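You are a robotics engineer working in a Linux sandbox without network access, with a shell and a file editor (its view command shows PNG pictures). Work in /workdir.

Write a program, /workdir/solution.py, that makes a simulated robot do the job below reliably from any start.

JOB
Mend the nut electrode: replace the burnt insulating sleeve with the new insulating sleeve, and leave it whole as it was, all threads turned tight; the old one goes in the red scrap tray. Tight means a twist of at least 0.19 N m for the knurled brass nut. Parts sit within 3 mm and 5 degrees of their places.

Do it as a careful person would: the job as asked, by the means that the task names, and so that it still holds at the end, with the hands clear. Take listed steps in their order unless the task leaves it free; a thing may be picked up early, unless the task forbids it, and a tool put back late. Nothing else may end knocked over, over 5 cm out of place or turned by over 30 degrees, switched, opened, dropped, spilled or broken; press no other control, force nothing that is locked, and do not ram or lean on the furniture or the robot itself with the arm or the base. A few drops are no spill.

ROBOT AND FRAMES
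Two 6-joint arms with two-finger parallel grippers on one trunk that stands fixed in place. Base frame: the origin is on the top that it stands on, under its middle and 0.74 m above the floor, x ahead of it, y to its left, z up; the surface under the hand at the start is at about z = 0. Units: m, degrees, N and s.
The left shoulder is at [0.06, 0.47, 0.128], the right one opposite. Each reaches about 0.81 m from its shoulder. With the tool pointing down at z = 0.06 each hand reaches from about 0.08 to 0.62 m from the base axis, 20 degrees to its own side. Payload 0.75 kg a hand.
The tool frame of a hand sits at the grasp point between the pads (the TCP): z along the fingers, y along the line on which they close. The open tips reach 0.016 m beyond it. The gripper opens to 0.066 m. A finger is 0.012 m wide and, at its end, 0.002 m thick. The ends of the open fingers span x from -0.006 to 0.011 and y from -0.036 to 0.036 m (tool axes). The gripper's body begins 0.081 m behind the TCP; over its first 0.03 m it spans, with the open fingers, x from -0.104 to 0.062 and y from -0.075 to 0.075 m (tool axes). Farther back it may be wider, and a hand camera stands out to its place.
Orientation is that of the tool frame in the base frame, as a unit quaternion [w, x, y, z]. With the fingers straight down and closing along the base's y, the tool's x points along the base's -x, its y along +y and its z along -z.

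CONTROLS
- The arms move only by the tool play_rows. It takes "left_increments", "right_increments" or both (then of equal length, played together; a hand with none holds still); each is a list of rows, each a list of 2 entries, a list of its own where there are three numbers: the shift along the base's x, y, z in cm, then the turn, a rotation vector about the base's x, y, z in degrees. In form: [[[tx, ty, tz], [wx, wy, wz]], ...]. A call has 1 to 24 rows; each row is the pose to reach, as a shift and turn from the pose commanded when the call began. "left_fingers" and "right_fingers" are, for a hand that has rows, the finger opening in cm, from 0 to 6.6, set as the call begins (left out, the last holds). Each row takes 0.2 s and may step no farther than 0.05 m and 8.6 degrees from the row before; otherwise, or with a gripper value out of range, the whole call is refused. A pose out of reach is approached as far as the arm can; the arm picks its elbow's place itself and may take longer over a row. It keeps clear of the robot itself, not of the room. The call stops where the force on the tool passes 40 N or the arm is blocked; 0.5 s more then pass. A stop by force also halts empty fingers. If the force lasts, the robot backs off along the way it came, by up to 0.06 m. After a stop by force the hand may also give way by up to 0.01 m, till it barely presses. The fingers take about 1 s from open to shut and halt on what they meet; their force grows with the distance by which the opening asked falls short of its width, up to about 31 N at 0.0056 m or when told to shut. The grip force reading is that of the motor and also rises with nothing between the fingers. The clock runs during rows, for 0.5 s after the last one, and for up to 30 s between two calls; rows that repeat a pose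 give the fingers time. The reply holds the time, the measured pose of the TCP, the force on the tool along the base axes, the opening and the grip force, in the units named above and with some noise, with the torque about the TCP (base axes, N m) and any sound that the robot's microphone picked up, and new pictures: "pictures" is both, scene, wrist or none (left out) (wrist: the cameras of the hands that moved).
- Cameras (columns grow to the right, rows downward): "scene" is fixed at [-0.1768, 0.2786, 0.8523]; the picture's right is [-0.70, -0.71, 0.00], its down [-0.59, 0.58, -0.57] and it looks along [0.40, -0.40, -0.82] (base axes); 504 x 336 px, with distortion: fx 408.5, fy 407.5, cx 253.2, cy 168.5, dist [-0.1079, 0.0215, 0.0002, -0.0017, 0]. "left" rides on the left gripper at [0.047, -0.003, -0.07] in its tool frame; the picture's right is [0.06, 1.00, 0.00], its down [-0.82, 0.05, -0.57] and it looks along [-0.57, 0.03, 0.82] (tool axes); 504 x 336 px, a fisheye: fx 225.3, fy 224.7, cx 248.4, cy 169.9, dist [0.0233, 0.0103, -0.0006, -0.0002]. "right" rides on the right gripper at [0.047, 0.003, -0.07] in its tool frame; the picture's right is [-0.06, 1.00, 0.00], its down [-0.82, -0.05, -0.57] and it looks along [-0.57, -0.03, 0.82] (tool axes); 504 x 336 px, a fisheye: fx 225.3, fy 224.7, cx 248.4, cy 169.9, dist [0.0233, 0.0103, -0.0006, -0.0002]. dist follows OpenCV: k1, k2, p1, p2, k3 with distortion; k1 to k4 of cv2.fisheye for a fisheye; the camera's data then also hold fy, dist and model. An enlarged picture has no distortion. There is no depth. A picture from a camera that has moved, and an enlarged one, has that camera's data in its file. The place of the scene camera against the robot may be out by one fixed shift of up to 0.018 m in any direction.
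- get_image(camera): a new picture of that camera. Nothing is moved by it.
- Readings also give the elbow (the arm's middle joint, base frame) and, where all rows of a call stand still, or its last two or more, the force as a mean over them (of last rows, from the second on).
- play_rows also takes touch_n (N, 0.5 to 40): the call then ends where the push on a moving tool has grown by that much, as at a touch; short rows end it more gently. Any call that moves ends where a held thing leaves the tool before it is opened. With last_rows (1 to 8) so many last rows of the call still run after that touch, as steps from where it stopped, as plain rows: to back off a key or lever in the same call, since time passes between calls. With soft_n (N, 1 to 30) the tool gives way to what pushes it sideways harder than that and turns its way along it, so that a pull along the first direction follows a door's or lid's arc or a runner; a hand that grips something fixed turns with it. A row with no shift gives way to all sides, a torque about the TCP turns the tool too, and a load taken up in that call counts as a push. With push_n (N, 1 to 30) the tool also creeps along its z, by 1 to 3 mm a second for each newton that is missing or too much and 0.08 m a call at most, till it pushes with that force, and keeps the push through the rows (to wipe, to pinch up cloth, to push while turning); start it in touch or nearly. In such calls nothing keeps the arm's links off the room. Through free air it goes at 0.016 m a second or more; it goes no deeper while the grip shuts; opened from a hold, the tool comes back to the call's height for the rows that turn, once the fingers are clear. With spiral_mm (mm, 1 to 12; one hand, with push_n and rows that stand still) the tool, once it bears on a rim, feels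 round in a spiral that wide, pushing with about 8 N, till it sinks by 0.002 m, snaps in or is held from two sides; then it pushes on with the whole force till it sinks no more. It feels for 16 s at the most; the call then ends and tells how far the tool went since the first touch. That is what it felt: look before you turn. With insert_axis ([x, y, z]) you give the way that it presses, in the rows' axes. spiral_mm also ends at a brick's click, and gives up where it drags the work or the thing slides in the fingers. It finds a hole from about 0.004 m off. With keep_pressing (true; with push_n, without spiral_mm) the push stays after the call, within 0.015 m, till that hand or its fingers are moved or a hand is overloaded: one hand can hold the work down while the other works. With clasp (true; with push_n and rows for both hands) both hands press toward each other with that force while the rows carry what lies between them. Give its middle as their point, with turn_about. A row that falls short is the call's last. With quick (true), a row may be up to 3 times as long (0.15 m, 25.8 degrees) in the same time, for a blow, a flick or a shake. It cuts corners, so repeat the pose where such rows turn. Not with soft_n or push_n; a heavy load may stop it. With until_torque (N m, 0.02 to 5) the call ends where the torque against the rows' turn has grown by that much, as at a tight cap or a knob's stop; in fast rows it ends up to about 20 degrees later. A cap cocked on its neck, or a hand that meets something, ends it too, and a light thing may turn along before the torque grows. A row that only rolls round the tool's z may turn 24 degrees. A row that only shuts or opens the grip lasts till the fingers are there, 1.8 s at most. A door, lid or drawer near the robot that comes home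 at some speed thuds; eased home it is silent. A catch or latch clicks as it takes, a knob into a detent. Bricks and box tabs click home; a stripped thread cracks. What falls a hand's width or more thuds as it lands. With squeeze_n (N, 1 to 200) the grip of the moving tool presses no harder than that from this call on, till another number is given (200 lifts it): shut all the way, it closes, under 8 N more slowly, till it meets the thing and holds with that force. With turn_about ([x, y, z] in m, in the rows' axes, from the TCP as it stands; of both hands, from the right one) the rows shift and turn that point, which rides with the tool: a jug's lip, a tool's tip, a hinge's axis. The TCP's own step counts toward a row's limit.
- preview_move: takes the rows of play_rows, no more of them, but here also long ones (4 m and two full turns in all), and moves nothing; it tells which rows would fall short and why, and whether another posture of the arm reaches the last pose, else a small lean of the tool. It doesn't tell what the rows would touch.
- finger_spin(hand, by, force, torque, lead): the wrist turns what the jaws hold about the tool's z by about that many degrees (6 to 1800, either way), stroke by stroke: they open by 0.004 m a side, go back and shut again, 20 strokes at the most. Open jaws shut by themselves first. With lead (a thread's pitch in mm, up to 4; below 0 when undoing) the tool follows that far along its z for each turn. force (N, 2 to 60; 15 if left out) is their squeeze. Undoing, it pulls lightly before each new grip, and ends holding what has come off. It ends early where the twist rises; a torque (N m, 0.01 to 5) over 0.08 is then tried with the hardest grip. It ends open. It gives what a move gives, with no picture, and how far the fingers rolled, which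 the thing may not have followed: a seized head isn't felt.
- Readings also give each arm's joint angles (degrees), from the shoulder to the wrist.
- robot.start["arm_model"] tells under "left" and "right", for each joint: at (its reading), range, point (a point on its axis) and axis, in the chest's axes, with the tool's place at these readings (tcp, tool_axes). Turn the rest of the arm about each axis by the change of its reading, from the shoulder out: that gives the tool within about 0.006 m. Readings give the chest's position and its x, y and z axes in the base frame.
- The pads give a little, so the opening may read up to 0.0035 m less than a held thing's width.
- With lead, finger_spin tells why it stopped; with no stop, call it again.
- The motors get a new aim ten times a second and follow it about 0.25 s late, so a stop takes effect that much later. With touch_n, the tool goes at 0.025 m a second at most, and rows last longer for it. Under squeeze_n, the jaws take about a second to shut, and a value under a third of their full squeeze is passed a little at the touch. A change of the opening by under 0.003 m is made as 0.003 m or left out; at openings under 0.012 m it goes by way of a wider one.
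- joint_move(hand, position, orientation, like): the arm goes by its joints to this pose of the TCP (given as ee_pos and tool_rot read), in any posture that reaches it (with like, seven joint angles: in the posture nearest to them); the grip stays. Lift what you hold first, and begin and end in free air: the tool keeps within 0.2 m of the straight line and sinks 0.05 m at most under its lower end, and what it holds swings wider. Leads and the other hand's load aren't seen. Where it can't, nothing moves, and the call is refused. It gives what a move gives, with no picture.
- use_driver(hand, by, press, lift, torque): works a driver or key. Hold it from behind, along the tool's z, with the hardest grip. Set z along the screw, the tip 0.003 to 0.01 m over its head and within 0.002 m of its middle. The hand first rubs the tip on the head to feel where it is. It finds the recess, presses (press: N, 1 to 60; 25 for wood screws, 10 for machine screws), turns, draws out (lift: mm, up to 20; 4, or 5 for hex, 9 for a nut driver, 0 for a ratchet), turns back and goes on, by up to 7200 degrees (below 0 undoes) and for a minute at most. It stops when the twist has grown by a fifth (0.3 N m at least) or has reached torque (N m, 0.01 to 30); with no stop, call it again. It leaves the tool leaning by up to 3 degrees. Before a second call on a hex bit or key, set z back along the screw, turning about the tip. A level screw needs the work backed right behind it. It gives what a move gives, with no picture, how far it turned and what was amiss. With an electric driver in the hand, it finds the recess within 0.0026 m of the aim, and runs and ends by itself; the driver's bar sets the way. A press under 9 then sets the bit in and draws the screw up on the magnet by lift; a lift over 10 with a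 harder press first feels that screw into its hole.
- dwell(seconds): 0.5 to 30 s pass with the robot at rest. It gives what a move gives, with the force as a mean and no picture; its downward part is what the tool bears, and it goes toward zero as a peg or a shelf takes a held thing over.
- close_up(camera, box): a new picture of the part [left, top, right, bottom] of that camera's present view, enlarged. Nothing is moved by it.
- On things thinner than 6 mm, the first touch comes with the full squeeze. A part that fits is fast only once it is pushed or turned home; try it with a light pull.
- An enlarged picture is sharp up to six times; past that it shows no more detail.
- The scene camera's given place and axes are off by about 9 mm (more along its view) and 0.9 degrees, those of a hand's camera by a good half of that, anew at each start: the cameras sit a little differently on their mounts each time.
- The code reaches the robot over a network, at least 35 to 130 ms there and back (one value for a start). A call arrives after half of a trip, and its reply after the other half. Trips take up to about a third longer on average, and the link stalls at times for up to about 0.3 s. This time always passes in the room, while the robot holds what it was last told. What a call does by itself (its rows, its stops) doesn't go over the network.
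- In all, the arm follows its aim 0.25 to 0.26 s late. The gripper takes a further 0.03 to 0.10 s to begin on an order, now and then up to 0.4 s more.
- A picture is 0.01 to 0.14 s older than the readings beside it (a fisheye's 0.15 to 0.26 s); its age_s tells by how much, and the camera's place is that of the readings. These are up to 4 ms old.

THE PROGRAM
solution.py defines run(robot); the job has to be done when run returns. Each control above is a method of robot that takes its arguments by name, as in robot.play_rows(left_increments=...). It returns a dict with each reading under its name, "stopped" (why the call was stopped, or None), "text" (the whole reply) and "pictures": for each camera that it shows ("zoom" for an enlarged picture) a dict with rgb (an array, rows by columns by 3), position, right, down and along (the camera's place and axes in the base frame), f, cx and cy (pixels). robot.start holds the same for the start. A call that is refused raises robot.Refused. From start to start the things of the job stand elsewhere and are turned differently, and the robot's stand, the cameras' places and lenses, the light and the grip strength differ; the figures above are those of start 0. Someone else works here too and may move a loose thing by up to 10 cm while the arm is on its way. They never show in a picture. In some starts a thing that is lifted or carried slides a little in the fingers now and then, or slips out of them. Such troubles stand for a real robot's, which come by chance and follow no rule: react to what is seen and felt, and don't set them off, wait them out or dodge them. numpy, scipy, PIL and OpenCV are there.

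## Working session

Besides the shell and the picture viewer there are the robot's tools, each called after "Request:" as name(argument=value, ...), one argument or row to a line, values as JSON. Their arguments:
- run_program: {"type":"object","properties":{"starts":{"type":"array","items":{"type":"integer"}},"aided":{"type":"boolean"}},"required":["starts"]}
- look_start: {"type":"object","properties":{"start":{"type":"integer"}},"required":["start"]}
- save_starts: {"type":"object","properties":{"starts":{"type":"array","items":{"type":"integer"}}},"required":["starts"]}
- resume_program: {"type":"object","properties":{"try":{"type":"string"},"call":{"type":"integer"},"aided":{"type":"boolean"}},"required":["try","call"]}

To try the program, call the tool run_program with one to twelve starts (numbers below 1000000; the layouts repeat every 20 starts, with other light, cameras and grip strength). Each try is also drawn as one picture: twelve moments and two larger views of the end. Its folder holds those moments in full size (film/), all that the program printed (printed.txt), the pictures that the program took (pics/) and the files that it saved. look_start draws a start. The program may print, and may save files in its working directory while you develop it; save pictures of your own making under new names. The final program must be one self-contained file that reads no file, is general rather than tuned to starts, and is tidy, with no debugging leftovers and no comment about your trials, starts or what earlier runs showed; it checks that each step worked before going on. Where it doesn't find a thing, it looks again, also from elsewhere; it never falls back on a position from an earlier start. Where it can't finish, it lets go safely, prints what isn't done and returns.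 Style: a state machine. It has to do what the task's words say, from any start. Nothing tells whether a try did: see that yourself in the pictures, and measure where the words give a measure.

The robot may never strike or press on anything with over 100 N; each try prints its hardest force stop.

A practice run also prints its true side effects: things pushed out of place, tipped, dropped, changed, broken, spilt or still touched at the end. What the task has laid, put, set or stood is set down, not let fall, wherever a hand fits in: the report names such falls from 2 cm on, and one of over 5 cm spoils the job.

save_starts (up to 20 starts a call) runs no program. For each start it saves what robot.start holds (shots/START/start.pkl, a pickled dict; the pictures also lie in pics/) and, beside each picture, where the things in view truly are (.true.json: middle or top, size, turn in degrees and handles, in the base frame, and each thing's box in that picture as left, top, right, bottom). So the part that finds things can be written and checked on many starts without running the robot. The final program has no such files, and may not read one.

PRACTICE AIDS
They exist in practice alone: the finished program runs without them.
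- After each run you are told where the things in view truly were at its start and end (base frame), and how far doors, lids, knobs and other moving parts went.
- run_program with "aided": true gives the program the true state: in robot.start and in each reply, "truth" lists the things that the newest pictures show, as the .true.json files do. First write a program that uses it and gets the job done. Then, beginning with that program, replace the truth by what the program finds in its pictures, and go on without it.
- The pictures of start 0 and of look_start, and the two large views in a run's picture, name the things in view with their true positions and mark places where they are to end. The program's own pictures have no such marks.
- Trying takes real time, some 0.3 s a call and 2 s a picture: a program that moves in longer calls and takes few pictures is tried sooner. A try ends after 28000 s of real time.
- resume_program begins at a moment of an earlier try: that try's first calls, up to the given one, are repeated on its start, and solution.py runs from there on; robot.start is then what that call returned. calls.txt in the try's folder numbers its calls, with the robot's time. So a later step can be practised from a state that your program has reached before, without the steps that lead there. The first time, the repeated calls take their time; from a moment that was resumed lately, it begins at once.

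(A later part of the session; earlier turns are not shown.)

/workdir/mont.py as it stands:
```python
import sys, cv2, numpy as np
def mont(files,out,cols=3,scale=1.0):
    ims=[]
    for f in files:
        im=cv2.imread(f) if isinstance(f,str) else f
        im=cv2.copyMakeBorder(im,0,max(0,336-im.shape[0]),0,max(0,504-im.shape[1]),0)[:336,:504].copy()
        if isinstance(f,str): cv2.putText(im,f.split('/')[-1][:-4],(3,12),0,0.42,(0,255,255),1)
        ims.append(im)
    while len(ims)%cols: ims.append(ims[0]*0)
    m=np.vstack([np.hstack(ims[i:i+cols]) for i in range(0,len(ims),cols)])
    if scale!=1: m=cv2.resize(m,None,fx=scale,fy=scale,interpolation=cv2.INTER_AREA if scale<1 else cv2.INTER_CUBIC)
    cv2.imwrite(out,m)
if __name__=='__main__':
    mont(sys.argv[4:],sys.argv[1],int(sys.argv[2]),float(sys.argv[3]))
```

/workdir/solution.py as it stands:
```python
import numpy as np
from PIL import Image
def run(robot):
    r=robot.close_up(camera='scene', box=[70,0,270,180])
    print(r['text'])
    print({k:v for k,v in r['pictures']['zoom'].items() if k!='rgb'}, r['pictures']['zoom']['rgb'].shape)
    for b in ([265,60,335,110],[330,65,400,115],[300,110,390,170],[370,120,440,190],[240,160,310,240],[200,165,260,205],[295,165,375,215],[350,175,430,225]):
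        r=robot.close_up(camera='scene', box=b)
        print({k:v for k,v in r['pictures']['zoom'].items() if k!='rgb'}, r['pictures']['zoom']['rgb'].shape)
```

View /tmp/a.png

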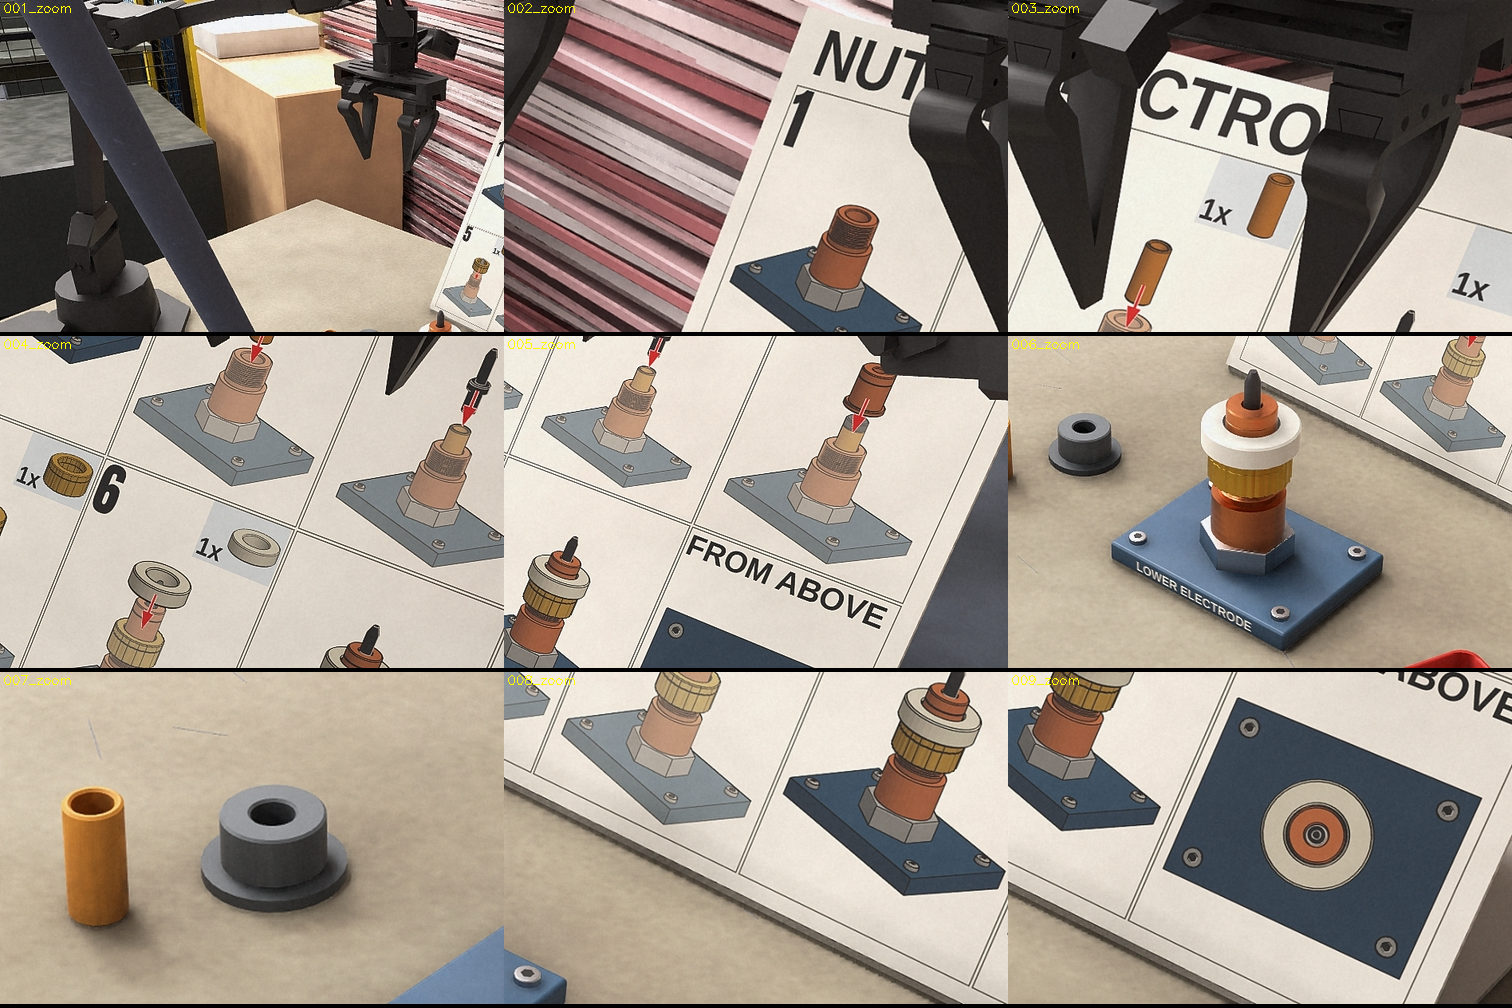

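```bash
cd /workdir; mkdir -p dev; cat > dev/xlib.py <<'EOF'
import numpy as np, pickle, time
from scipy.spatial.transform import Rotation as Rot
np.set_printoptions(precision=4, suppress=True, linewidth=160)
LOG=[]
def rq(q): return Rot.from_quat([q[1],q[2],q[3],q[0]])
def down(yaw): return Rot.from_euler('z',yaw,degrees=True)*Rot.from_matrix(np.diag([-1.,1,-1]))
class X:
    def __init__(s,robot):
        s.robot=robot; s.last=dict(robot.start); s.cmd={}
        for h in ('left','right'):
            s.cmd[h]=[np.array(s.last[h+'_ee_pos']),rq(s.last[h+'_tool_rot'])]
        LOG.append(('start',{},robot.start,None))
    def call(s,name,tag='',**k):
        r=getattr(s.robot,name)(**k)
        s.last.update(r)
        LOG.append((name,dict(k,tag=tag),r,{h:(c[0].copy(),c[1].as_matrix()) for h,c in s.cmd.items()}))
        return r
    def pos(s,h): return np.array(s.last[h+'_ee_pos'])
    def rot(s,h): return rq(s.last[h+'_tool_rot'])
    def go(s,h,p=None,R=None,step=0.03,hold=1,fingers=None,tag='',**k):
        p0,R0=s.cmd[h]
        p=p0 if p is None else np.array(p,float); R=R0 if R is None else R
        w=(R*R0.inv()).as_rotvec(degrees=True); d=p-p0
        n=int(max(1,np.ceil(np.linalg.norm(d)/step),np.ceil(np.linalg.norm(w)/8)))
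        if n+hold>24:
            s.go(h,p0+d/2,Rot.from_rotvec(w/2,degrees=True)*R0,step,0,fingers,**k)
            return s.go(h,p,R,step,hold,fingers,tag,**k)
        rows=[[(d*100*min(i/n,1)).tolist(),(w*min(i/n,1)).tolist()] for i in range(1,n+hold+1)]
        k[h+'_increments']=rows
        if fingers is not None: k[h+'_fingers']=fingers*100
        s.cmd[h]=[p,R]
        return s.call('play_rows',tag,**k)
    def err(s,h):
        return (s.pos(h)-s.cmd[h][0])*1000,(s.rot(h)*s.cmd[h][1].inv()).as_rotvec(degrees=True)
    def save(s,name='log.pkl'):
        pickle.dump(LOG,open(name,'wb'))
def truth(r,name):
    for t in r['truth']:
        if t['name']==name: return t
EOF
cat > dev/e1.py <<'EOF'
def run(robot):
    x=X(robot); t0=time.time()
    print(robot.start['truth'])
    E=np.array(truth(robot.start,'copper head')['centre'])
    r=x.go('right',[0.15,-0.33,0.28],down(60))
    print(r['text']); print([k for k in r])
    r=x.go('left',[E[0],E[1],0.22],down(0),pictures='both')
    print(r['text']); print(x.err('left'))
    r=x.go('left',[E[0],E[1],0.16],down(0),pictures='wrist'); print(x.err('left'))
    x.call('close_up',camera='left',box=[130,0,380,167])
    x.call('close_up',camera='left',box=[0,0,504,336])
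    r=x.go('left',fingers=0.0,hold=5,pictures='wrist'); print(x.err('left'),r['left_gripper_width'],r['left_finger_force'])
    x.call('close_up',camera='left',box=[170,70,330,180])
    r=x.go('left',fingers=0.066,hold=5)
    for ax in range(3):
        for d in [1]*8+[-1]*12+[1]*4:
            p=x.cmd['left'][0].copy(); p[ax]+=d*0.001
            r=x.go('left',p)
            print(ax,d,x.cmd['left'][0],x.pos('left'),*x.err('left'),r['left_wrist_force'],r['left_joint angles'])
    for b in ([265,60,335,110],[330,65,400,115],[370,70,440,120],[400,80,480,130]):
        x.call('close_up',camera='scene', box=b)
    print(time.time()-t0)
    x.save()
EOF
cat dev/xlib.py dev/e1.py > solution.py
```

```text
(no output)
```

Request:
run_program(
  starts=[8],
  aided=true,
)

```text
start 8: the program ran to its end; ended at 80 s after 84 calls; force stops 0; side effects: none; picture: runs/003_start8/film.png
truly, at the start (base frame, m): new insulating sleeve middle [0.221, 0.185, 0.019], turned 81.0 degrees; black guide pin middle [0.25, 0.02, 0.096], turned -90.0 degrees; copper head middle [0.25, 0.02, 0.087], turned -90.0 degrees; white spatter ring middle [0.25, 0.02, 0.087], turned -90.0 degrees; knurled brass nut middle [0.25, 0.02, 0.07], turned -90.0 degrees; scrap top [0.166, -0.162, 0.004], turned -113.0 degrees; leaflet middle [0.486, -0.056, 0.133], turned -94.0 degrees; pin holder middle [0.27, 0.16, 0.011], turned -90.0 degrees; red scrap tray middle [0.166, -0.162, 0.015], turned -113.0 degrees
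truly, at the end (base frame, m): new insulating sleeve middle [0.221, 0.185, 0.019], turned 81.0 degrees; black guide pin middle [0.25, 0.02, 0.096], turned -90.0 degrees; copper head middle [0.25, 0.02, 0.087], turned -90.0 degrees; white spatter ring middle [0.25, 0.02, 0.087], turned -90.0 degrees; knurled brass nut middle [0.25, 0.02, 0.07], turned -90.0 degrees; scrap top [0.166, -0.162, 0.004], turned -113.0 degrees; pin holder middle [0.27, 0.16, 0.011], turned -90.0 degrees; red scrap tray middle [0.166, -0.162, 0.015], turned -113.0 degrees; leaflet middle [0.486, -0.056, 0.133], turned -94.0 degrees
 0.168] [0.2488 0.0233 0.1582] [-1.2  3.3 -9.8] [1.375  0.3438 0.2292] [-1.4, 3.5, -2.6] [67.2, 27.2, 0.0, 64.7, -0.2, 89.6, 67.3]
2 -1 [0.25  0.02  0.167] [0.2489 0.0231 0.1585] [-1.1  3.1 -8.5] [1.375  0.3438 0.2292] [0.0, 2.2, -2.8] [67.2, 27.2, 0.0, 64.6, -0.2, 89.6, 67.3]
2 -1 [0.25  0.02  0.166] [0.2489 0.023  0.1587] [-1.1  3.  -7.3] [1.2605 0.3438 0.2292] [0.0, 1.4, -1.3] [67.2, 27.2, 0.0, 64.6, -0.2, 89.6, 67.3]
2 -1 [0.25  0.02  0.165] [0.2492 0.0217 0.159 ] [-0.8  1.7 -6. ] [0.9167 0.1146 0.2292] [2.5, -4.2, 0.6] [67.2, 27.1, 0.0, 64.6, -0.2, 89.2, 67.3]
2 -1 [0.25  0.02  0.164] [0.2495 0.0212 0.1589] [-0.5  1.2 -5.1] [0.8021 0.     0.2292] [1.3, -5.8, 0.8] [67.2, 27.1, 0.0, 64.6, -0.2, 89.0, 67.3]
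2 -1 [0.25  0.02  0.163] [0.2494 0.0213 0.1576] [-0.6  1.3 -5.4] [0.8021 0.     0.2292] [2.7, -6.4, 1.3] [67.2, 27.1, 0.0, 64.9, -0.2, 88.7, 67.3]
2 -1 [0.25  0.02  0.162] [0.2494 0.0213 0.1575] [-0.6  1.3 -4.5] [0.8021 0.     0.2292] [1.2, -3.1, 0.1] [67.2, 27.1, 0.0, 64.9, -0.2, 88.7, 67.3]
2 -1 [0.25  0.02  0.161] [0.2494 0.0212 0.1557] [-0.6  1.2 -5.3] [0.6875 0.     0.2292] [3.3, -6.7, 1.6] [67.2, 27.1, 0.0, 65.3, -0.2, 88.3, 67.3]
2 -1 [0.25 0.02 0.16] [0.2493 0.0212 0.1556] [-0.7  1.2 -4.4] [0.6875 0.     0.2292] [0.5, -0.8, -0.2] [67.2, 27.1, 0.0, 65.3, -0.2, 88.3, 67.3]
2 -1 [0.25  0.02  0.159] [0.2497 0.0207 0.1556] [-0.3  0.7 -3.4] [ 0.4584 -0.1146  0.2292] [1.9, -5.4, 2.4] [67.2, 27.1, 0.0, 65.3, -0.2, 88.0, 67.3]
2 -1 [0.25  0.02  0.158] [0.2497 0.0209 0.1543] [-0.3  0.9 -3.7] [ 0.4584 -0.1146  0.2292] [2.2, -4.9, 2.6] [67.2, 27.1, 0.0, 65.6, -0.2, 87.8, 67.3]
2 -1 [0.25  0.02  0.157] [0.2496 0.0213 0.153 ] [-0.4  1.3 -4. ] [0.573  0.     0.2292] [2.2, -5.6, 1.3] [67.2, 27.1, 0.0, 65.9, -0.2, 87.6, 67.3]
2 -1 [0.25  0.02  0.156] [0.2496 0.0214 0.1528] [-0.4  1.4 -3.2] [ 0.573  -0.1146  0.2292] [1.2, -2.8, 0.2] [67.2, 27.1, 0.0, 65.9, -0.2, 87.6, 67.3]
2 1 [0.25  0.02  0.157] [0.2496 0.0214 0.1528] [-0.4  1.4 -4.2] [0.573  0.     0.2292] [1.7, -1.9, 0.2] [67.2, 27.1, 0.0, 65.9, -0.2, 87.6, 67.3]
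2 1 [0.25  0.02  0.158] [0.2494 0.0217 0.1528] [-0.6  1.7 -5.2] [0.6875 0.     0.2292] [-0.4, -0.4, -1.5] [67.2, 27.1, 0.0, 65.9, -0.2, 87.7, 67.3]
2 1 [0.25  0.02  0.159] [0.249 0.022 0.153] [-1.  2. -6.] [0.8021 0.     0.2292] [0.8, -0.9, -0.3] [67.2, 27.0, 0.0, 65.9, -0.2, 87.8, 67.3]
2 1 [0.25 0.02 0.16] [0.2488 0.0224 0.1531] [-1.2  2.4 -6.9] [0.9167 0.1146 0.2292] [-0.2, -0.9, -0.4] [67.2, 27.0, 0.0, 65.9, -0.2, 88.0, 67.3]
50.21853232383728
```

```bash
cd /workdir; ls runs/003_start8 runs/003_start8/pics; head -c 9000 runs/003_start8/printed.txt | tail -c 7600 | cut -c1-200; python3 mont.py /tmp/a.png 3 1 $(ls runs/003_start8/pics/*.png | grep -v 000_)
```

```text
runs/003_start8:
calls.txt
film
film.png
log.pkl
pics
printed.txt
solution.py

runs/003_start8/pics:
000_left.json
000_left.png
000_right.json
000_right.png
000_scene.json
000_scene.png
002_left.json
002_left.png
002_scene.json
002_scene.png
003_left.json
003_left.png
004_zoom.json
004_zoom.png
005_zoom.json
005_zoom.png
006_left.json
006_left.png
007_zoom.json
007_zoom.png
094_zoom.json
094_zoom.png
095_zoom.json
095_zoom.png
096_zoom.json
096_zoom.png
097_zoom.json
097_zoom.png

left_gripper_width: 0.0661
left_finger_force: 0.0
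left_joint angles: [50.4, 9.3, 0.0, 69.7, 0.0, 102.3, 50.0]
left_elbow: [0.1278, 0.387, 0.4139]
right_ee_pos: [0.1934, -0.279, 0.2797]
right_tool_rot: [-0.013, -0.395, 0.918, 0.001]
right_wrist_force: [-0.9, -1.7, -1.7]
right_torque: [-0.05, -0.01, 0.02]
right_gripper_width: 0.0661
right_finger_force: 0.0
right_joint angles: [54.3, -22.1, 0.0, 102.4, 0.9, 101.1, 7.9]
right_elbow: [0.0261, -0.5171, 0.4279]
right joints allow a turn about the tool's z of: [160.0, -180.0]
the right upper arm leant on something, up to 70 N
chest position: [0.0, -0.0001, 0.1281]
chest axes: [[1.0, 0.0, 0.0], [0.0, 1.0, 0.0], [0.0, 0.0, 1.0]]
hardest press of base, trunk or arm so far: 69 N
stops so far: 1
stopped in row 10 (right hand): the arm was blocked (upper arm on something outside); the commanded pose is now the measured one
['stopped', 'text', 'time', 'left_ee_pos', 'left_tool_rot', 'left_wrist_force', 'left_torque', 'left_gripper_width', 'left_finger_force', 'left_joint angles', 'left_elbow', 'right_ee_pos', 'right_tool
time: 4.5
left_ee_pos: [0.2508, 0.0222, 0.2192]
left_tool_rot: [0.0, 0.0, 1.0, 0.004]
left_wrist_force: [-3.8, 8.0, -2.9]
left_torque: [-0.09, -0.02, -0.02]
left_gripper_width: 0.0661
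left_finger_force: 0.1
left_joint angles: [67.0, 27.9, 0.0, 51.7, -0.1, 100.9, 66.9]
left_elbow: [0.1361, 0.292, 0.365]
right_ee_pos: [0.1935, -0.2788, 0.2801]
right_tool_rot: [-0.013, -0.395, 0.918, 0.001]
right_wrist_force: [-0.6, -0.2, -2.5]
right_torque: [-0.06, -0.03, 0.03]
right_gripper_width: 0.0661
right_finger_force: 0.0
right_joint angles: [54.3, -22.1, 0.0, 102.3, 0.9, 101.1, 7.9]
right_elbow: [0.0261, -0.5171, 0.4279]
left joints allow a turn about the tool's z of: [240.0, -100.0]
chest position: [0.0, 0.0, 0.1281]
chest axes: [[1.0, 0.0, 0.0], [0.0, 1.0, 0.0], [0.0, 0.0, 1.0]]
hardest press of base, trunk or arm so far: 69 N
stops so far: 1
(array([ 0.8,  2.2, -0.8]), array([0.4584, 0.    , 0.    ]))
(array([ 1.6,  0.6, -7.1]), array([1.1459, 0.3438, 0.2292]))
(array([ 1.4,  0.8, -6.9]), array([1.1459, 0.3438, 0.2292])) 0.0 24.8
0 1 [0.251 0.02  0.16 ] [0.2512 0.0213 0.1514] [ 0.2  1.3 -8.6] [1.1459 0.2292 0.2292] [2.8, -8.0, 1.2] [67.0, 27.7, 0.0, 65.2, -0.1, 88.2, 67.1]
0 1 [0.252 0.02  0.16 ] [0.2512 0.0213 0.1512] [-0.8  1.3 -8.8] [1.1459 0.2292 0.2292] [3.5, -7.8, 1.7] [67.0, 27.6, 0.0, 65.3, -0.2, 88.2, 67.1]
0 1 [0.253 0.02  0.16 ] [0.2511 0.0214 0.1512] [-1.9  1.4 -8.8] [1.0313 0.2292 0.2292] [1.2, -4.1, 0.3] [67.0, 27.6, 0.0, 65.3, -0.2, 88.2, 67.1]
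0 1 [0.254 0.02  0.16 ] [0.2512 0.0214 0.1514] [-2.8  1.4 -8.6] [1.0313 0.2292 0.2292] [-0.7, -0.4, -0.6] [67.0, 27.6, 0.0, 65.3, -0.2, 88.2, 67.1]
0 1 [0.255 0.02  0.16 ] [0.2511 0.0216 0.1516] [-3.9  1.6 -8.4] [1.1459 0.2292 0.2292] [-1.0, 1.5, -1.7] [67.0, 27.6, 0.0, 65.3, -0.2, 88.3, 67.1]
0 1 [0.256 0.02  0.16 ] [0.2523 0.0221 0.152 ] [-3.7  2.1 -8. ] [1.1459 0.2292 0.2292] [-1.2, 2.7, -2.5] [66.9, 27.6, 0.0, 65.2, -0.2, 88.4, 67.0]
0 1 [0.257 0.02  0.16 ] [0.2523 0.0222 0.1522] [-4.7  2.2 -7.8] [1.1459 0.2292 0.2292] [-1.3, 3.1, -2.1] [66.9, 27.6, 0.0, 65.2, -0.2, 88.5, 67.0]
0 1 [0.258 0.02  0.16 ] [0.2535 0.0223 0.1534] [-4.5  2.3 -6.6] [1.1459 0.2292 0.2292] [-3.3, 4.6, -1.9] [66.7, 27.6, 0.0, 64.9, -0.2, 88.6, 66.8]
0 -1 [0.257 0.02  0.16 ] [0.2536 0.0222 0.1536] [-3.4  2.2 -6.4] [1.0313 0.2292 0.2292] [-2.2, 2.9, -1.4] [66.7, 27.6, 0.0, 64.9, -0.2, 88.6, 66.8]
0 -1 [0.256 0.02  0.16 ] [0.2537 0.0222 0.1538] [-2.3  2.2 -6.2] [1.0313 0.2292 0.2292] [-0.7, 1.0, -1.3] [66.7, 27.6, 0.0, 64.9, -0.2, 88.6, 66.8]
0 -1 [0.255 0.02  0.16 ] [0.2537 0.0221 0.1539] [-1.3  2.1 -6.1] [1.0313 0.2292 0.2292] [1.0, -1.4, -0.5] [66.7, 27.6, 0.0, 64.9, -0.2, 88.6, 66.8]
0 -1 [0.254 0.02  0.16 ] [0.2538 0.0219 0.1539] [-0.2  1.9 -6.1] [0.9167 0.2292 0.2292] [2.6, -4.9, 0.2] [66.7, 27.6, 0.0, 64.9, -0.2, 88.5, 66.8]
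0 -1 [0.253 0.02  0.16 ] [0.2538 0.0218 0.1539] [ 0.8  1.8 -6.1] [0.9167 0.1146 0.2292] [3.1, -6.0, 0.5] [66.7, 27.5, 0.0, 64.9, -0.2, 88.4, 66.8]
0 -1 [0.252 0.02  0.16 ] [0.2527 0.0216 0.1535] [ 0.7  1.6 -6.5] [0.9167 0.1146 0.2292] [3.8, -7.3, 1.9] [66.8, 27.5, 0.0, 65.0, -0.2, 88.3, 66.9]
0 -1 [0.251 0.02  0.16 ] [0.2521 0.0214 0.1531] [ 1.1  1.4 -6.9] [0.9167 0.1146 0.2292] [4.1, -6.0, 1.8] [66.9, 27.5, 0.0, 65.2, -0.2, 88.2, 67.1]
0 -1 [0.25 0.02 0.16] [0.2512 0.0212 0.1529] [ 1.2  1.2 -7.1] [0.9167 0.1146 0.2292] [3.5, -6.1, 0.7] [67.0, 27.5, 0.0, 65.2, -0.2, 88.2, 67.2]
0 -1 [0.249 0.02  0.16 ] [0.2503 0.0209 0.152 ] [ 1.3  0.9 -8. ] [0.9167 0.1146 0.2292] [3.6, -6.2, 1.5] [67.1, 27.5, 0.0, 65.4, -0.2, 88.1, 67.3]
0 -1 [0.248 0.02  0.16 ] [0.2501 0.0211 0.1519] [ 2.1  1.1 -8.1] [0.9167 0.1146 0.2292] [2.1, -7.5, 2.3] [67.1, 27.4, 0.0, 65.4, -0.2, 88.1, 67.3]
0 -1 [0.247 0.02  0.16 ] [0.2496 0.0209 0.152 ] [ 2.6  0.9 -8. ] [0.9167 0.1146 0.2292] [3.4, -7.2, 0.8] [67.2, 27.4, 0.0, 65.5, -0.2, 88.0, 67.4]
0 -1 [0.246 0.02  0.16 ] [0.2481 0.0206 0.1517] [ 2.1  0.6 -8.3] [0.9167 0.1146 0.2292] [3.3, -7.0, 2.4] [67.4, 27.4, 0.0, 65.6, -0.2, 88.0, 67.5]
0 1 [0.247 0.02  0.16 ] [0.248  0.0206 0.1517] [ 1.   0.6 -8.3] [0.9167 0.1146 0.2292] [3.0, -7.2, 0.3] [67.4, 27.4, 0.0, 65.6, -0.2, 88.0, 67.5]
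0 1 [0.248 0.02  0.16 ] [0.2479 0.0207 0.1518] [-0.1  0.7 -8.2] [0.9167 0.1146 0.2292] [1.4, -4.9, -1.1] [67.4, 27.4, 0.0, 65.6, -0.2, 88.0, 67.5]
0 1 [0.249 0.02  0.16 ] [0.2478 0.0209 0.1519] [-1.2  0.9 -8.1] [1.0313 0.2292 0.2292] [1.1, -2.8, -1.4] [67.4, 27.3, 0.0, 65.6, -0.2, 88.0, 67.5]
0 1 [0.25 0.02 0.16] [0.2476 0.0211 0.152 ] [-2.4  1.1 -8. ] [1.1459 0.2292 0.2292] [-0.5, -1.1, -1.2] [67.4, 27.3, 0.0, 65.6, -0.2, 88.1, 67.5]
1 1 [0.25  0.021 0.16 ] [0.2477 0.0211 0.1521] [-2.3  0.1 -7.9] [1.1459 0.2292 0.2292] [2.5, -5.8, 1.1] [67.4, 27.3, 0.0, 65.6, -0.2, 88.1, 67.5]
1 1 [0.25  0.022 0.16 ] [0.2474 0.0218 0.1515] [-2.6 -0.2 -8.5] [1.1459 0.2292 0.2292] [3.3, -7.8, 2.9] [67.4, 27.2, 0.0, 65.9, -0.2, 88.0, 67.5]
1 1 [0.25  0.023 0.16 ] [0.2476 0.022  0.151 ] [-2.4 -1.  -9. ] [1.1459 0.2292 0.2292] [2.2, -8.2, 1.2] [67.4, 27.2, 0.0, 66.0, -0.2, 87.9, 67.5]
1 1 [0.25  0.024 0.16 ] [0.2476 0.0226 0.1515] [-2.4 -1.4 -8.5] [1.1459 0.2292 0.2292] [3.3, -7.9, 1.6] [67.3, 27.0, 0.0, 66.2, -0.2, 87.9, 67.5]
1 1 [0.25  0.025 0.16 ] [0.2471 0.0237 0.1523] [-2.9 -1.3 -7.7] [1.1459 0.2292 0.2292] [2.5, -8.8, 0.7] [67.3, 26.8, 0.0, 66.5, -0.2, 87.8, 67.5]
1 1 [0.25  0.026 0.16 ] [0.247  0.0243 0.1521] [-3.  -1.7 -7.9] [1.0313 0.2292 0.2292] [3.3, -7.9, 2.0] [67.3, 26.6, 0.0, 66.9, -0.2, 87.6, 67.5]
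1 1 [0.25  0.027 0.16 ] [0.2476 0.026  0.1511] [-2.4 -1.  -8.9] [1.0313 0.2292 0.2292] [2.2, -7.4, 1.1] [67.2, 26.3, 0.0, 67.5, -0.2, 87.3, 67.3]
1 1 [0.25  0.028 0.16 ] [0.2471 0.0272 0.1513] [-2.9 -0.8 -8.7] [1.0313 0.2292 0.2292] [2.8, -7.4, 1.0] [67.2, 26.1, 0.0, 67.9, -0.2, 87.2, 67.3]
1 -1 [0.25  0.027 0.16 ] [0.2472 0.0273 0.1514] [-2.8  0.3 -8.6] [1.0313 0.2292 0.2292] [1.0, -4.1, -0.4] [67.2, 26.0, 0.0, 67.9, -0.2, 87.2, 67.3]
1 -1 [0.25  0.026 0.16 ] [0.2471 0.0276 0.1516] [-2.9  1.6 -8.4] [1.1459 0.2292 0.2292] [-0.4, -0.1, -2.3] [67.2, 26.0, 0.0, 67.9, -0.2, 87.3, 67.3]
1 -1 [0.25  0.025 0.16 ] [0.247  0.028  0.1522] [-3.   3.  -7.8] [1.1459 0.2292 0.2292] [-1.7, 4.2, -2.8] [67.2, 26.0, 0.
```

View /tmp/a.png

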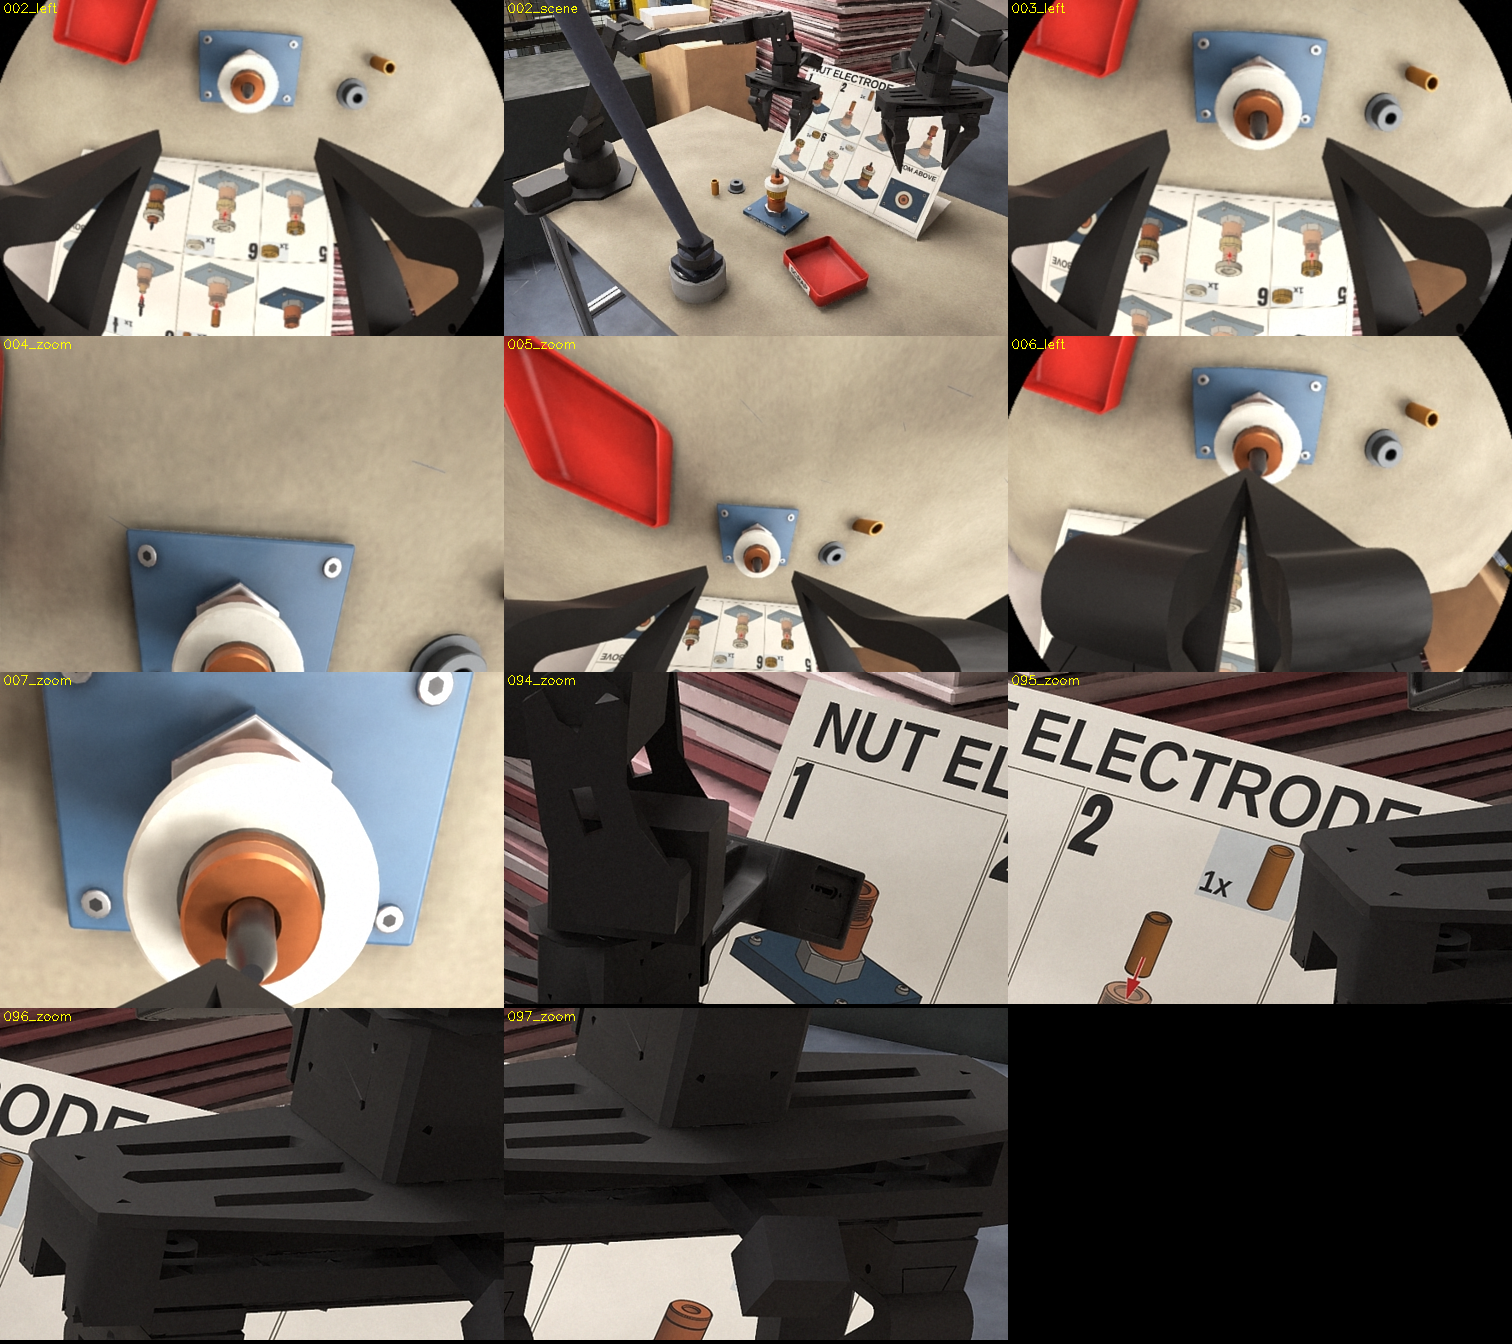

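```bash
cd /workdir; cat > dev/t1.py <<'EOF'
import pickle, numpy as np, cv2
L=pickle.load(open('runs/003_start8/log.pkl','rb'))
c=L[0][2]['pictures']['left']
print({k:v for k,v in c.items() if k!='rgb'})
K=np.array([[c['f'],0,c['cx']],[0,c['fy'],c['cy']],[0,0,1]])
for n,k,r,_ in L:
    if n=='close_up' and k['camera']=='left':
        z=r['pictures']['zoom']; print(k,r['text'],z['f'],z['cx'],z['cy'],z['rgb'].shape, z['age_s'], list(r))
        l,t,rr,b=k['box']
        P=np.array([[l,t],[rr,t],[rr,b],[l,b],[(l+rr)/2,t],[(l+rr)/2,(t+b)/2]],float)
        U=cv2.fisheye.undistortPoints(P[None],K,c['dist'])[0]
        print(np.round(U*z['f']+[z['cx'],z['cy']],1).tolist())
print(L[2][2]['truth'])
EOF
python3 dev/t1.py | cut -c1-900
```

```text
{'position': array([0.2669, 0.1604, 0.3418]), 'right': array([-0.0543,  0.9984,  0.0175]), 'down': array([0.8251, 0.0349, 0.5639]), 'along': array([ 0.5624,  0.0451, -0.8256]), 'f': 225.3, 'cx': 248.4, 'cy': 169.9, 'fy': 224.7, 'dist': array([ 0.0233,  0.0103, -0.0006, -0.0002]), 'model': 'fisheye', 'age_s': 0.219}
{'camera': 'left', 'box': [130, 0, 380, 167], 'tag': ''} 1.46 times; it has an f, cx and cy of its own 328.1 234.9 428.0 (504, 504, 3) 0.216 ['stopped', 'text', '1.46 times; it has an f, cx and cy of its own', 'truth', 'pictures']
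[[-0.2, 89.7], [503.9, 79.8], [449.4, 423.3], [46.2, 423.4], [246.6, 125.7], [245.0, 295.7]]
{'camera': 'left', 'box': [0, 0, 504, 336], 'tag': ''} 0.52 times; it has an f, cx and cy of its own 117.5 251.8 251.8 (504, 504, 3) 0.219 ['stopped', 'text', '0.52 times; it has an f, cx and cy of its own', 'truth', 'pictures']
[[-51.8, 43.6], [582.8, 31.2], [575.9, 463.0], [-45.9, 451.4], [254.1, 143.6], [253.7, 250.8]]
{'camera': 'left', 'box': [170, 70, 330, 180], 'tag': ''} 2.83 times; it has an f, cx and cy of its own 638.1 246.4 394.8 (504, 504, 3) 0.223 ['stopped', 'text', '2.83 times; it has an f, cx and cy of its own', 'truth', 'pictures']
[[-0.1, 79.8], [503.9, 78.7], [487.5, 424.7], [15.5, 424.6], [251.2, 92.5], [251.0, 265.7]]
[{'name': 'new insulating sleeve', 'centre': [0.221, 0.185, 0.019], 'size': [0.018, 0.018, 0.038], 'yaw': 81.0, 'tilt': 0, 'foot_top_z': [0.0, 0.038]}, {'name': 'black guide pin', 'centre': [0.25, 0.02, 0.096], 'size': [0.018, 0.018, 0.056], 'yaw': -90.0, 'tilt': 0, 'foot_top_z': [0.068, 0.124]}, {'name': 'copper head', 'centre': [0.25, 0.02, 0.087], 'size': [0.033, 0.033, 0.034], 'yaw': -90.0, 'tilt': 0, 'foot_top_z': [0.07, 0.104]}, {'name': 'white spatter ring', 'centre': [0.25, 0.02, 0.087], 'size': [0.052, 0.052, 0.013], 'yaw': -90.0, 'tilt': 0, 'foot_top_z': [0.08, 0.093]}, {'name': 'knurled brass nut', 'centre': [0.25, 0.02, 0.07], 'size': [0.044, 0.044, 0.02], 'yaw': -90.0, 'tilt': 0, 'foot_top_z': [0.06, 0.08]}, {'name': 'scrap', 'top': [0.166, -0.162, 0.004], 'size': [0.124, 0.104], 'yaw': -113.0}, {'name': 'pin holder', 'centre': [0.27, 0.16, 0.011], 'size': [0.044, 0.044, 0.0
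```

```bash
cd /workdir; cat >> dev/xlib.py <<'EOF'
import cv2
MOUNT={}
def cam_axes(p): return np.array([p['right'],p['down'],p['along']]).T
def fish_px(c,rays):
    rays=np.atleast_2d(rays); r=np.hypot(rays[:,0],rays[:,1])+1e-12; th=np.arctan2(r,rays[:,2]); k=c['dist']
    d=th*(1+k[0]*th**2+k[1]*th**4+k[2]*th**6+k[3]*th**8)
    return np.c_[c['f']*d*rays[:,0]/r+c['cx'],c['fy']*d*rays[:,1]/r+c['cy']]
def zoom_pts(x,h,pts,margin=6,tag=''):
    c=x.robot.start['pictures'][h]
    R0=rq(x.robot.start[h+'_tool_rot']).as_matrix(); p0=np.array(x.robot.start[h+'_ee_pos'])
    Rm=R0.T@cam_axes(c); tm=R0.T@(c['position']-p0)
    R=x.rot(h).as_matrix(); Rc=R@Rm; tc=x.pos(h)+R@tm
    px=fish_px(c,(np.array(pts)-tc)@Rc)
    lo=px.min(0)-margin; hi=px.max(0)+margin
    box=[int(max(0,lo[0])),int(max(0,lo[1])),int(min(504,hi[0])),int(min(336,hi[1]))]
    return x.call('close_up',tag,camera=h,box=box)
EOF
cat > dev/e2.py <<'EOF'
def run(robot):
    x=X(robot); rng=np.random.default_rng(1)
    E=np.array(truth(robot.start,'copper head')['centre']); E[2]=0
    plate=[E+[a*0.047,b*0.062,0.012] for a in(-1,1) for b in (-1,1)]+[E+[0,0,0.124]]
    for h,sg in (('left',1),('right',-1)):
        o='right' if h=='left' else 'left'
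        x.go(o,[0.25,-sg*0.25,0.30],down(sg*30))
        poses=[(0,0,0.17,yaw,0,0) for yaw in (30,0,-30,-60,-90,-120,-150)]
        poses+=[(0,0,z,-67,0,0) for z in (0.15,0.2,0.25,0.3,0.25,0.2,0.15)]
        poses+=[(a,b,0.2,-67,0,0) for a,b in ((0.05,0),(0,0),(-0.05,0),(0,0),(0,0.1),(0,0),(0,-0.04),(0,0))]
        poses+=[(0,0,0.2,-67,a,b) for a,b in ((15,0),(0,0),(-15,0),(0,0),(0,15),(0,0),(0,-15),(0,0))]
        for dx,dy,z,yaw,a,b in poses:
            R=Rot.from_rotvec([sg*a,b,0],degrees=True)*down(sg*yaw)
            r=x.go(h,E+[dx,sg*dy,z],R,hold=2)
            if r['stopped']: print(r['stopped']); x.cmd[h]=[x.pos(h),x.rot(h)]
            zoom_pts(x,h,plate,margin=8,tag='plate')
        x.go(h,[E[0]-0.08,sg*0.2,0.1],down(-sg*67))
        for w in (0.066,0.05,0.03,0.015,0.0):
            x.go(h,fingers=w,hold=5,pictures='wrist',tag='fing')
            x.call('close_up','fing',camera=h,box=[252-int(40+w*1000),95,252+int(40+w*1000),200])
        x.go(h,[E[0]-0.08,sg*0.2,0.25],fingers=0.066)
    x.save()
EOF
cat dev/xlib.py dev/e2.py > solution.py
```

```text
(no output)
```

Request:
run_program(
  starts=[8,1],
  aided=true,
)

```text
start 8: the program ran to its end; ended at 129 s after 146 calls; force stops 0; side effects: none; picture: runs/004_start8/film.png
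truly, at the start (base frame, m): new insulating sleeve middle [0.221, 0.185, 0.019], turned 81.0 degrees; black guide pin middle [0.25, 0.02, 0.096], turned -90.0 degrees; copper head middle [0.25, 0.02, 0.087], turned -90.0 degrees; white spatter ring middle [0.25, 0.02, 0.087], turned -90.0 degrees; knurled brass nut middle [0.25, 0.02, 0.07], turned -90.0 degrees; scrap top [0.166, -0.162, 0.004], turned -113.0 degrees; leaflet middle [0.486, -0.056, 0.133], turned -94.0 degrees; pin holder middle [0.27, 0.16, 0.011], turned -90.0 degrees; red scrap tray middle [0.166, -0.162, 0.015], turned -113.0 degrees
truly, at the end (base frame, m): new insulating sleeve middle [0.221, 0.185, 0.019], turned 81.0 degrees; black guide pin middle [0.25, 0.02, 0.096], turned -96.0 degrees; copper head middle [0.249, 0.02, 0.087], turned -98.0 degrees; white spatter ring middle [0.25, 0.02, 0.087], turned -126.0 degrees; knurled brass nut middle [0.25, 0.02, 0.07], turned -90.0 degrees; scrap top [0.161, -0.175, 0.004], turned -114.0 degrees; red scrap tray middle [0.161, -0.175, 0.015], turned -114.0 degrees; pin holder middle [0.27, 0.16, 0.011], turned -90.0 degrees; leaflet middle [0.486, -0.056, 0.133], turned -94.0 degrees

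start 1: the program ran to its end; ended at 129 s after 146 calls; force stops 1, the hardest at 41 N; side effects: none; picture: runs/004_start1/film.png
truly, at the start (base frame, m): new insulating sleeve middle [0.206, 0.153, 0.019], turned 129.0 degrees; black guide pin middle [0.3, -0.03, 0.096], turned -90.0 degrees; copper head middle [0.3, -0.03, 0.087], turned -90.0 degrees; white spatter ring middle [0.3, -0.03, 0.087], turned -90.0 degrees; knurled brass nut middle [0.3, -0.03, 0.07], turned -90.0 degrees; scrap top [0.208, -0.194, 0.004], turned -93.0 degrees; pin holder middle [0.32, 0.11, 0.011], turned -90.0 degrees; red scrap tray middle [0.208, -0.194, 0.015], turned -93.0 degrees; leaflet middle [0.515, 0.068, 0.133], turned -81.0 degrees
truly, at the end (base frame, m): new insulating sleeve middle [0.222, 0.204, 0.009], turned 129.0 degrees; black guide pin middle [0.3, -0.03, 0.096], turned -91.0 degrees; copper head middle [0.301, -0.03, 0.087], turned -90.0 degrees; white spatter ring middle [0.302, -0.03, 0.087], turned -49.0 degrees; knurled brass nut middle [0.3, -0.03, 0.07], turned -90.0 degrees; scrap top [0.208, -0.194, 0.004], turned -93.0 degrees; red scrap tray middle [0.208, -0.194, 0.015], turned -93.0 degrees; pin holder middle [0.32, 0.11, 0.011], turned -90.0 degrees; leaflet middle [0.515, 0.068, 0.133], turned -81.0 degrees
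```

```bash
ls /workdir/runs
```

```text
002_start8
003_start8
004_start1
004_start8
```

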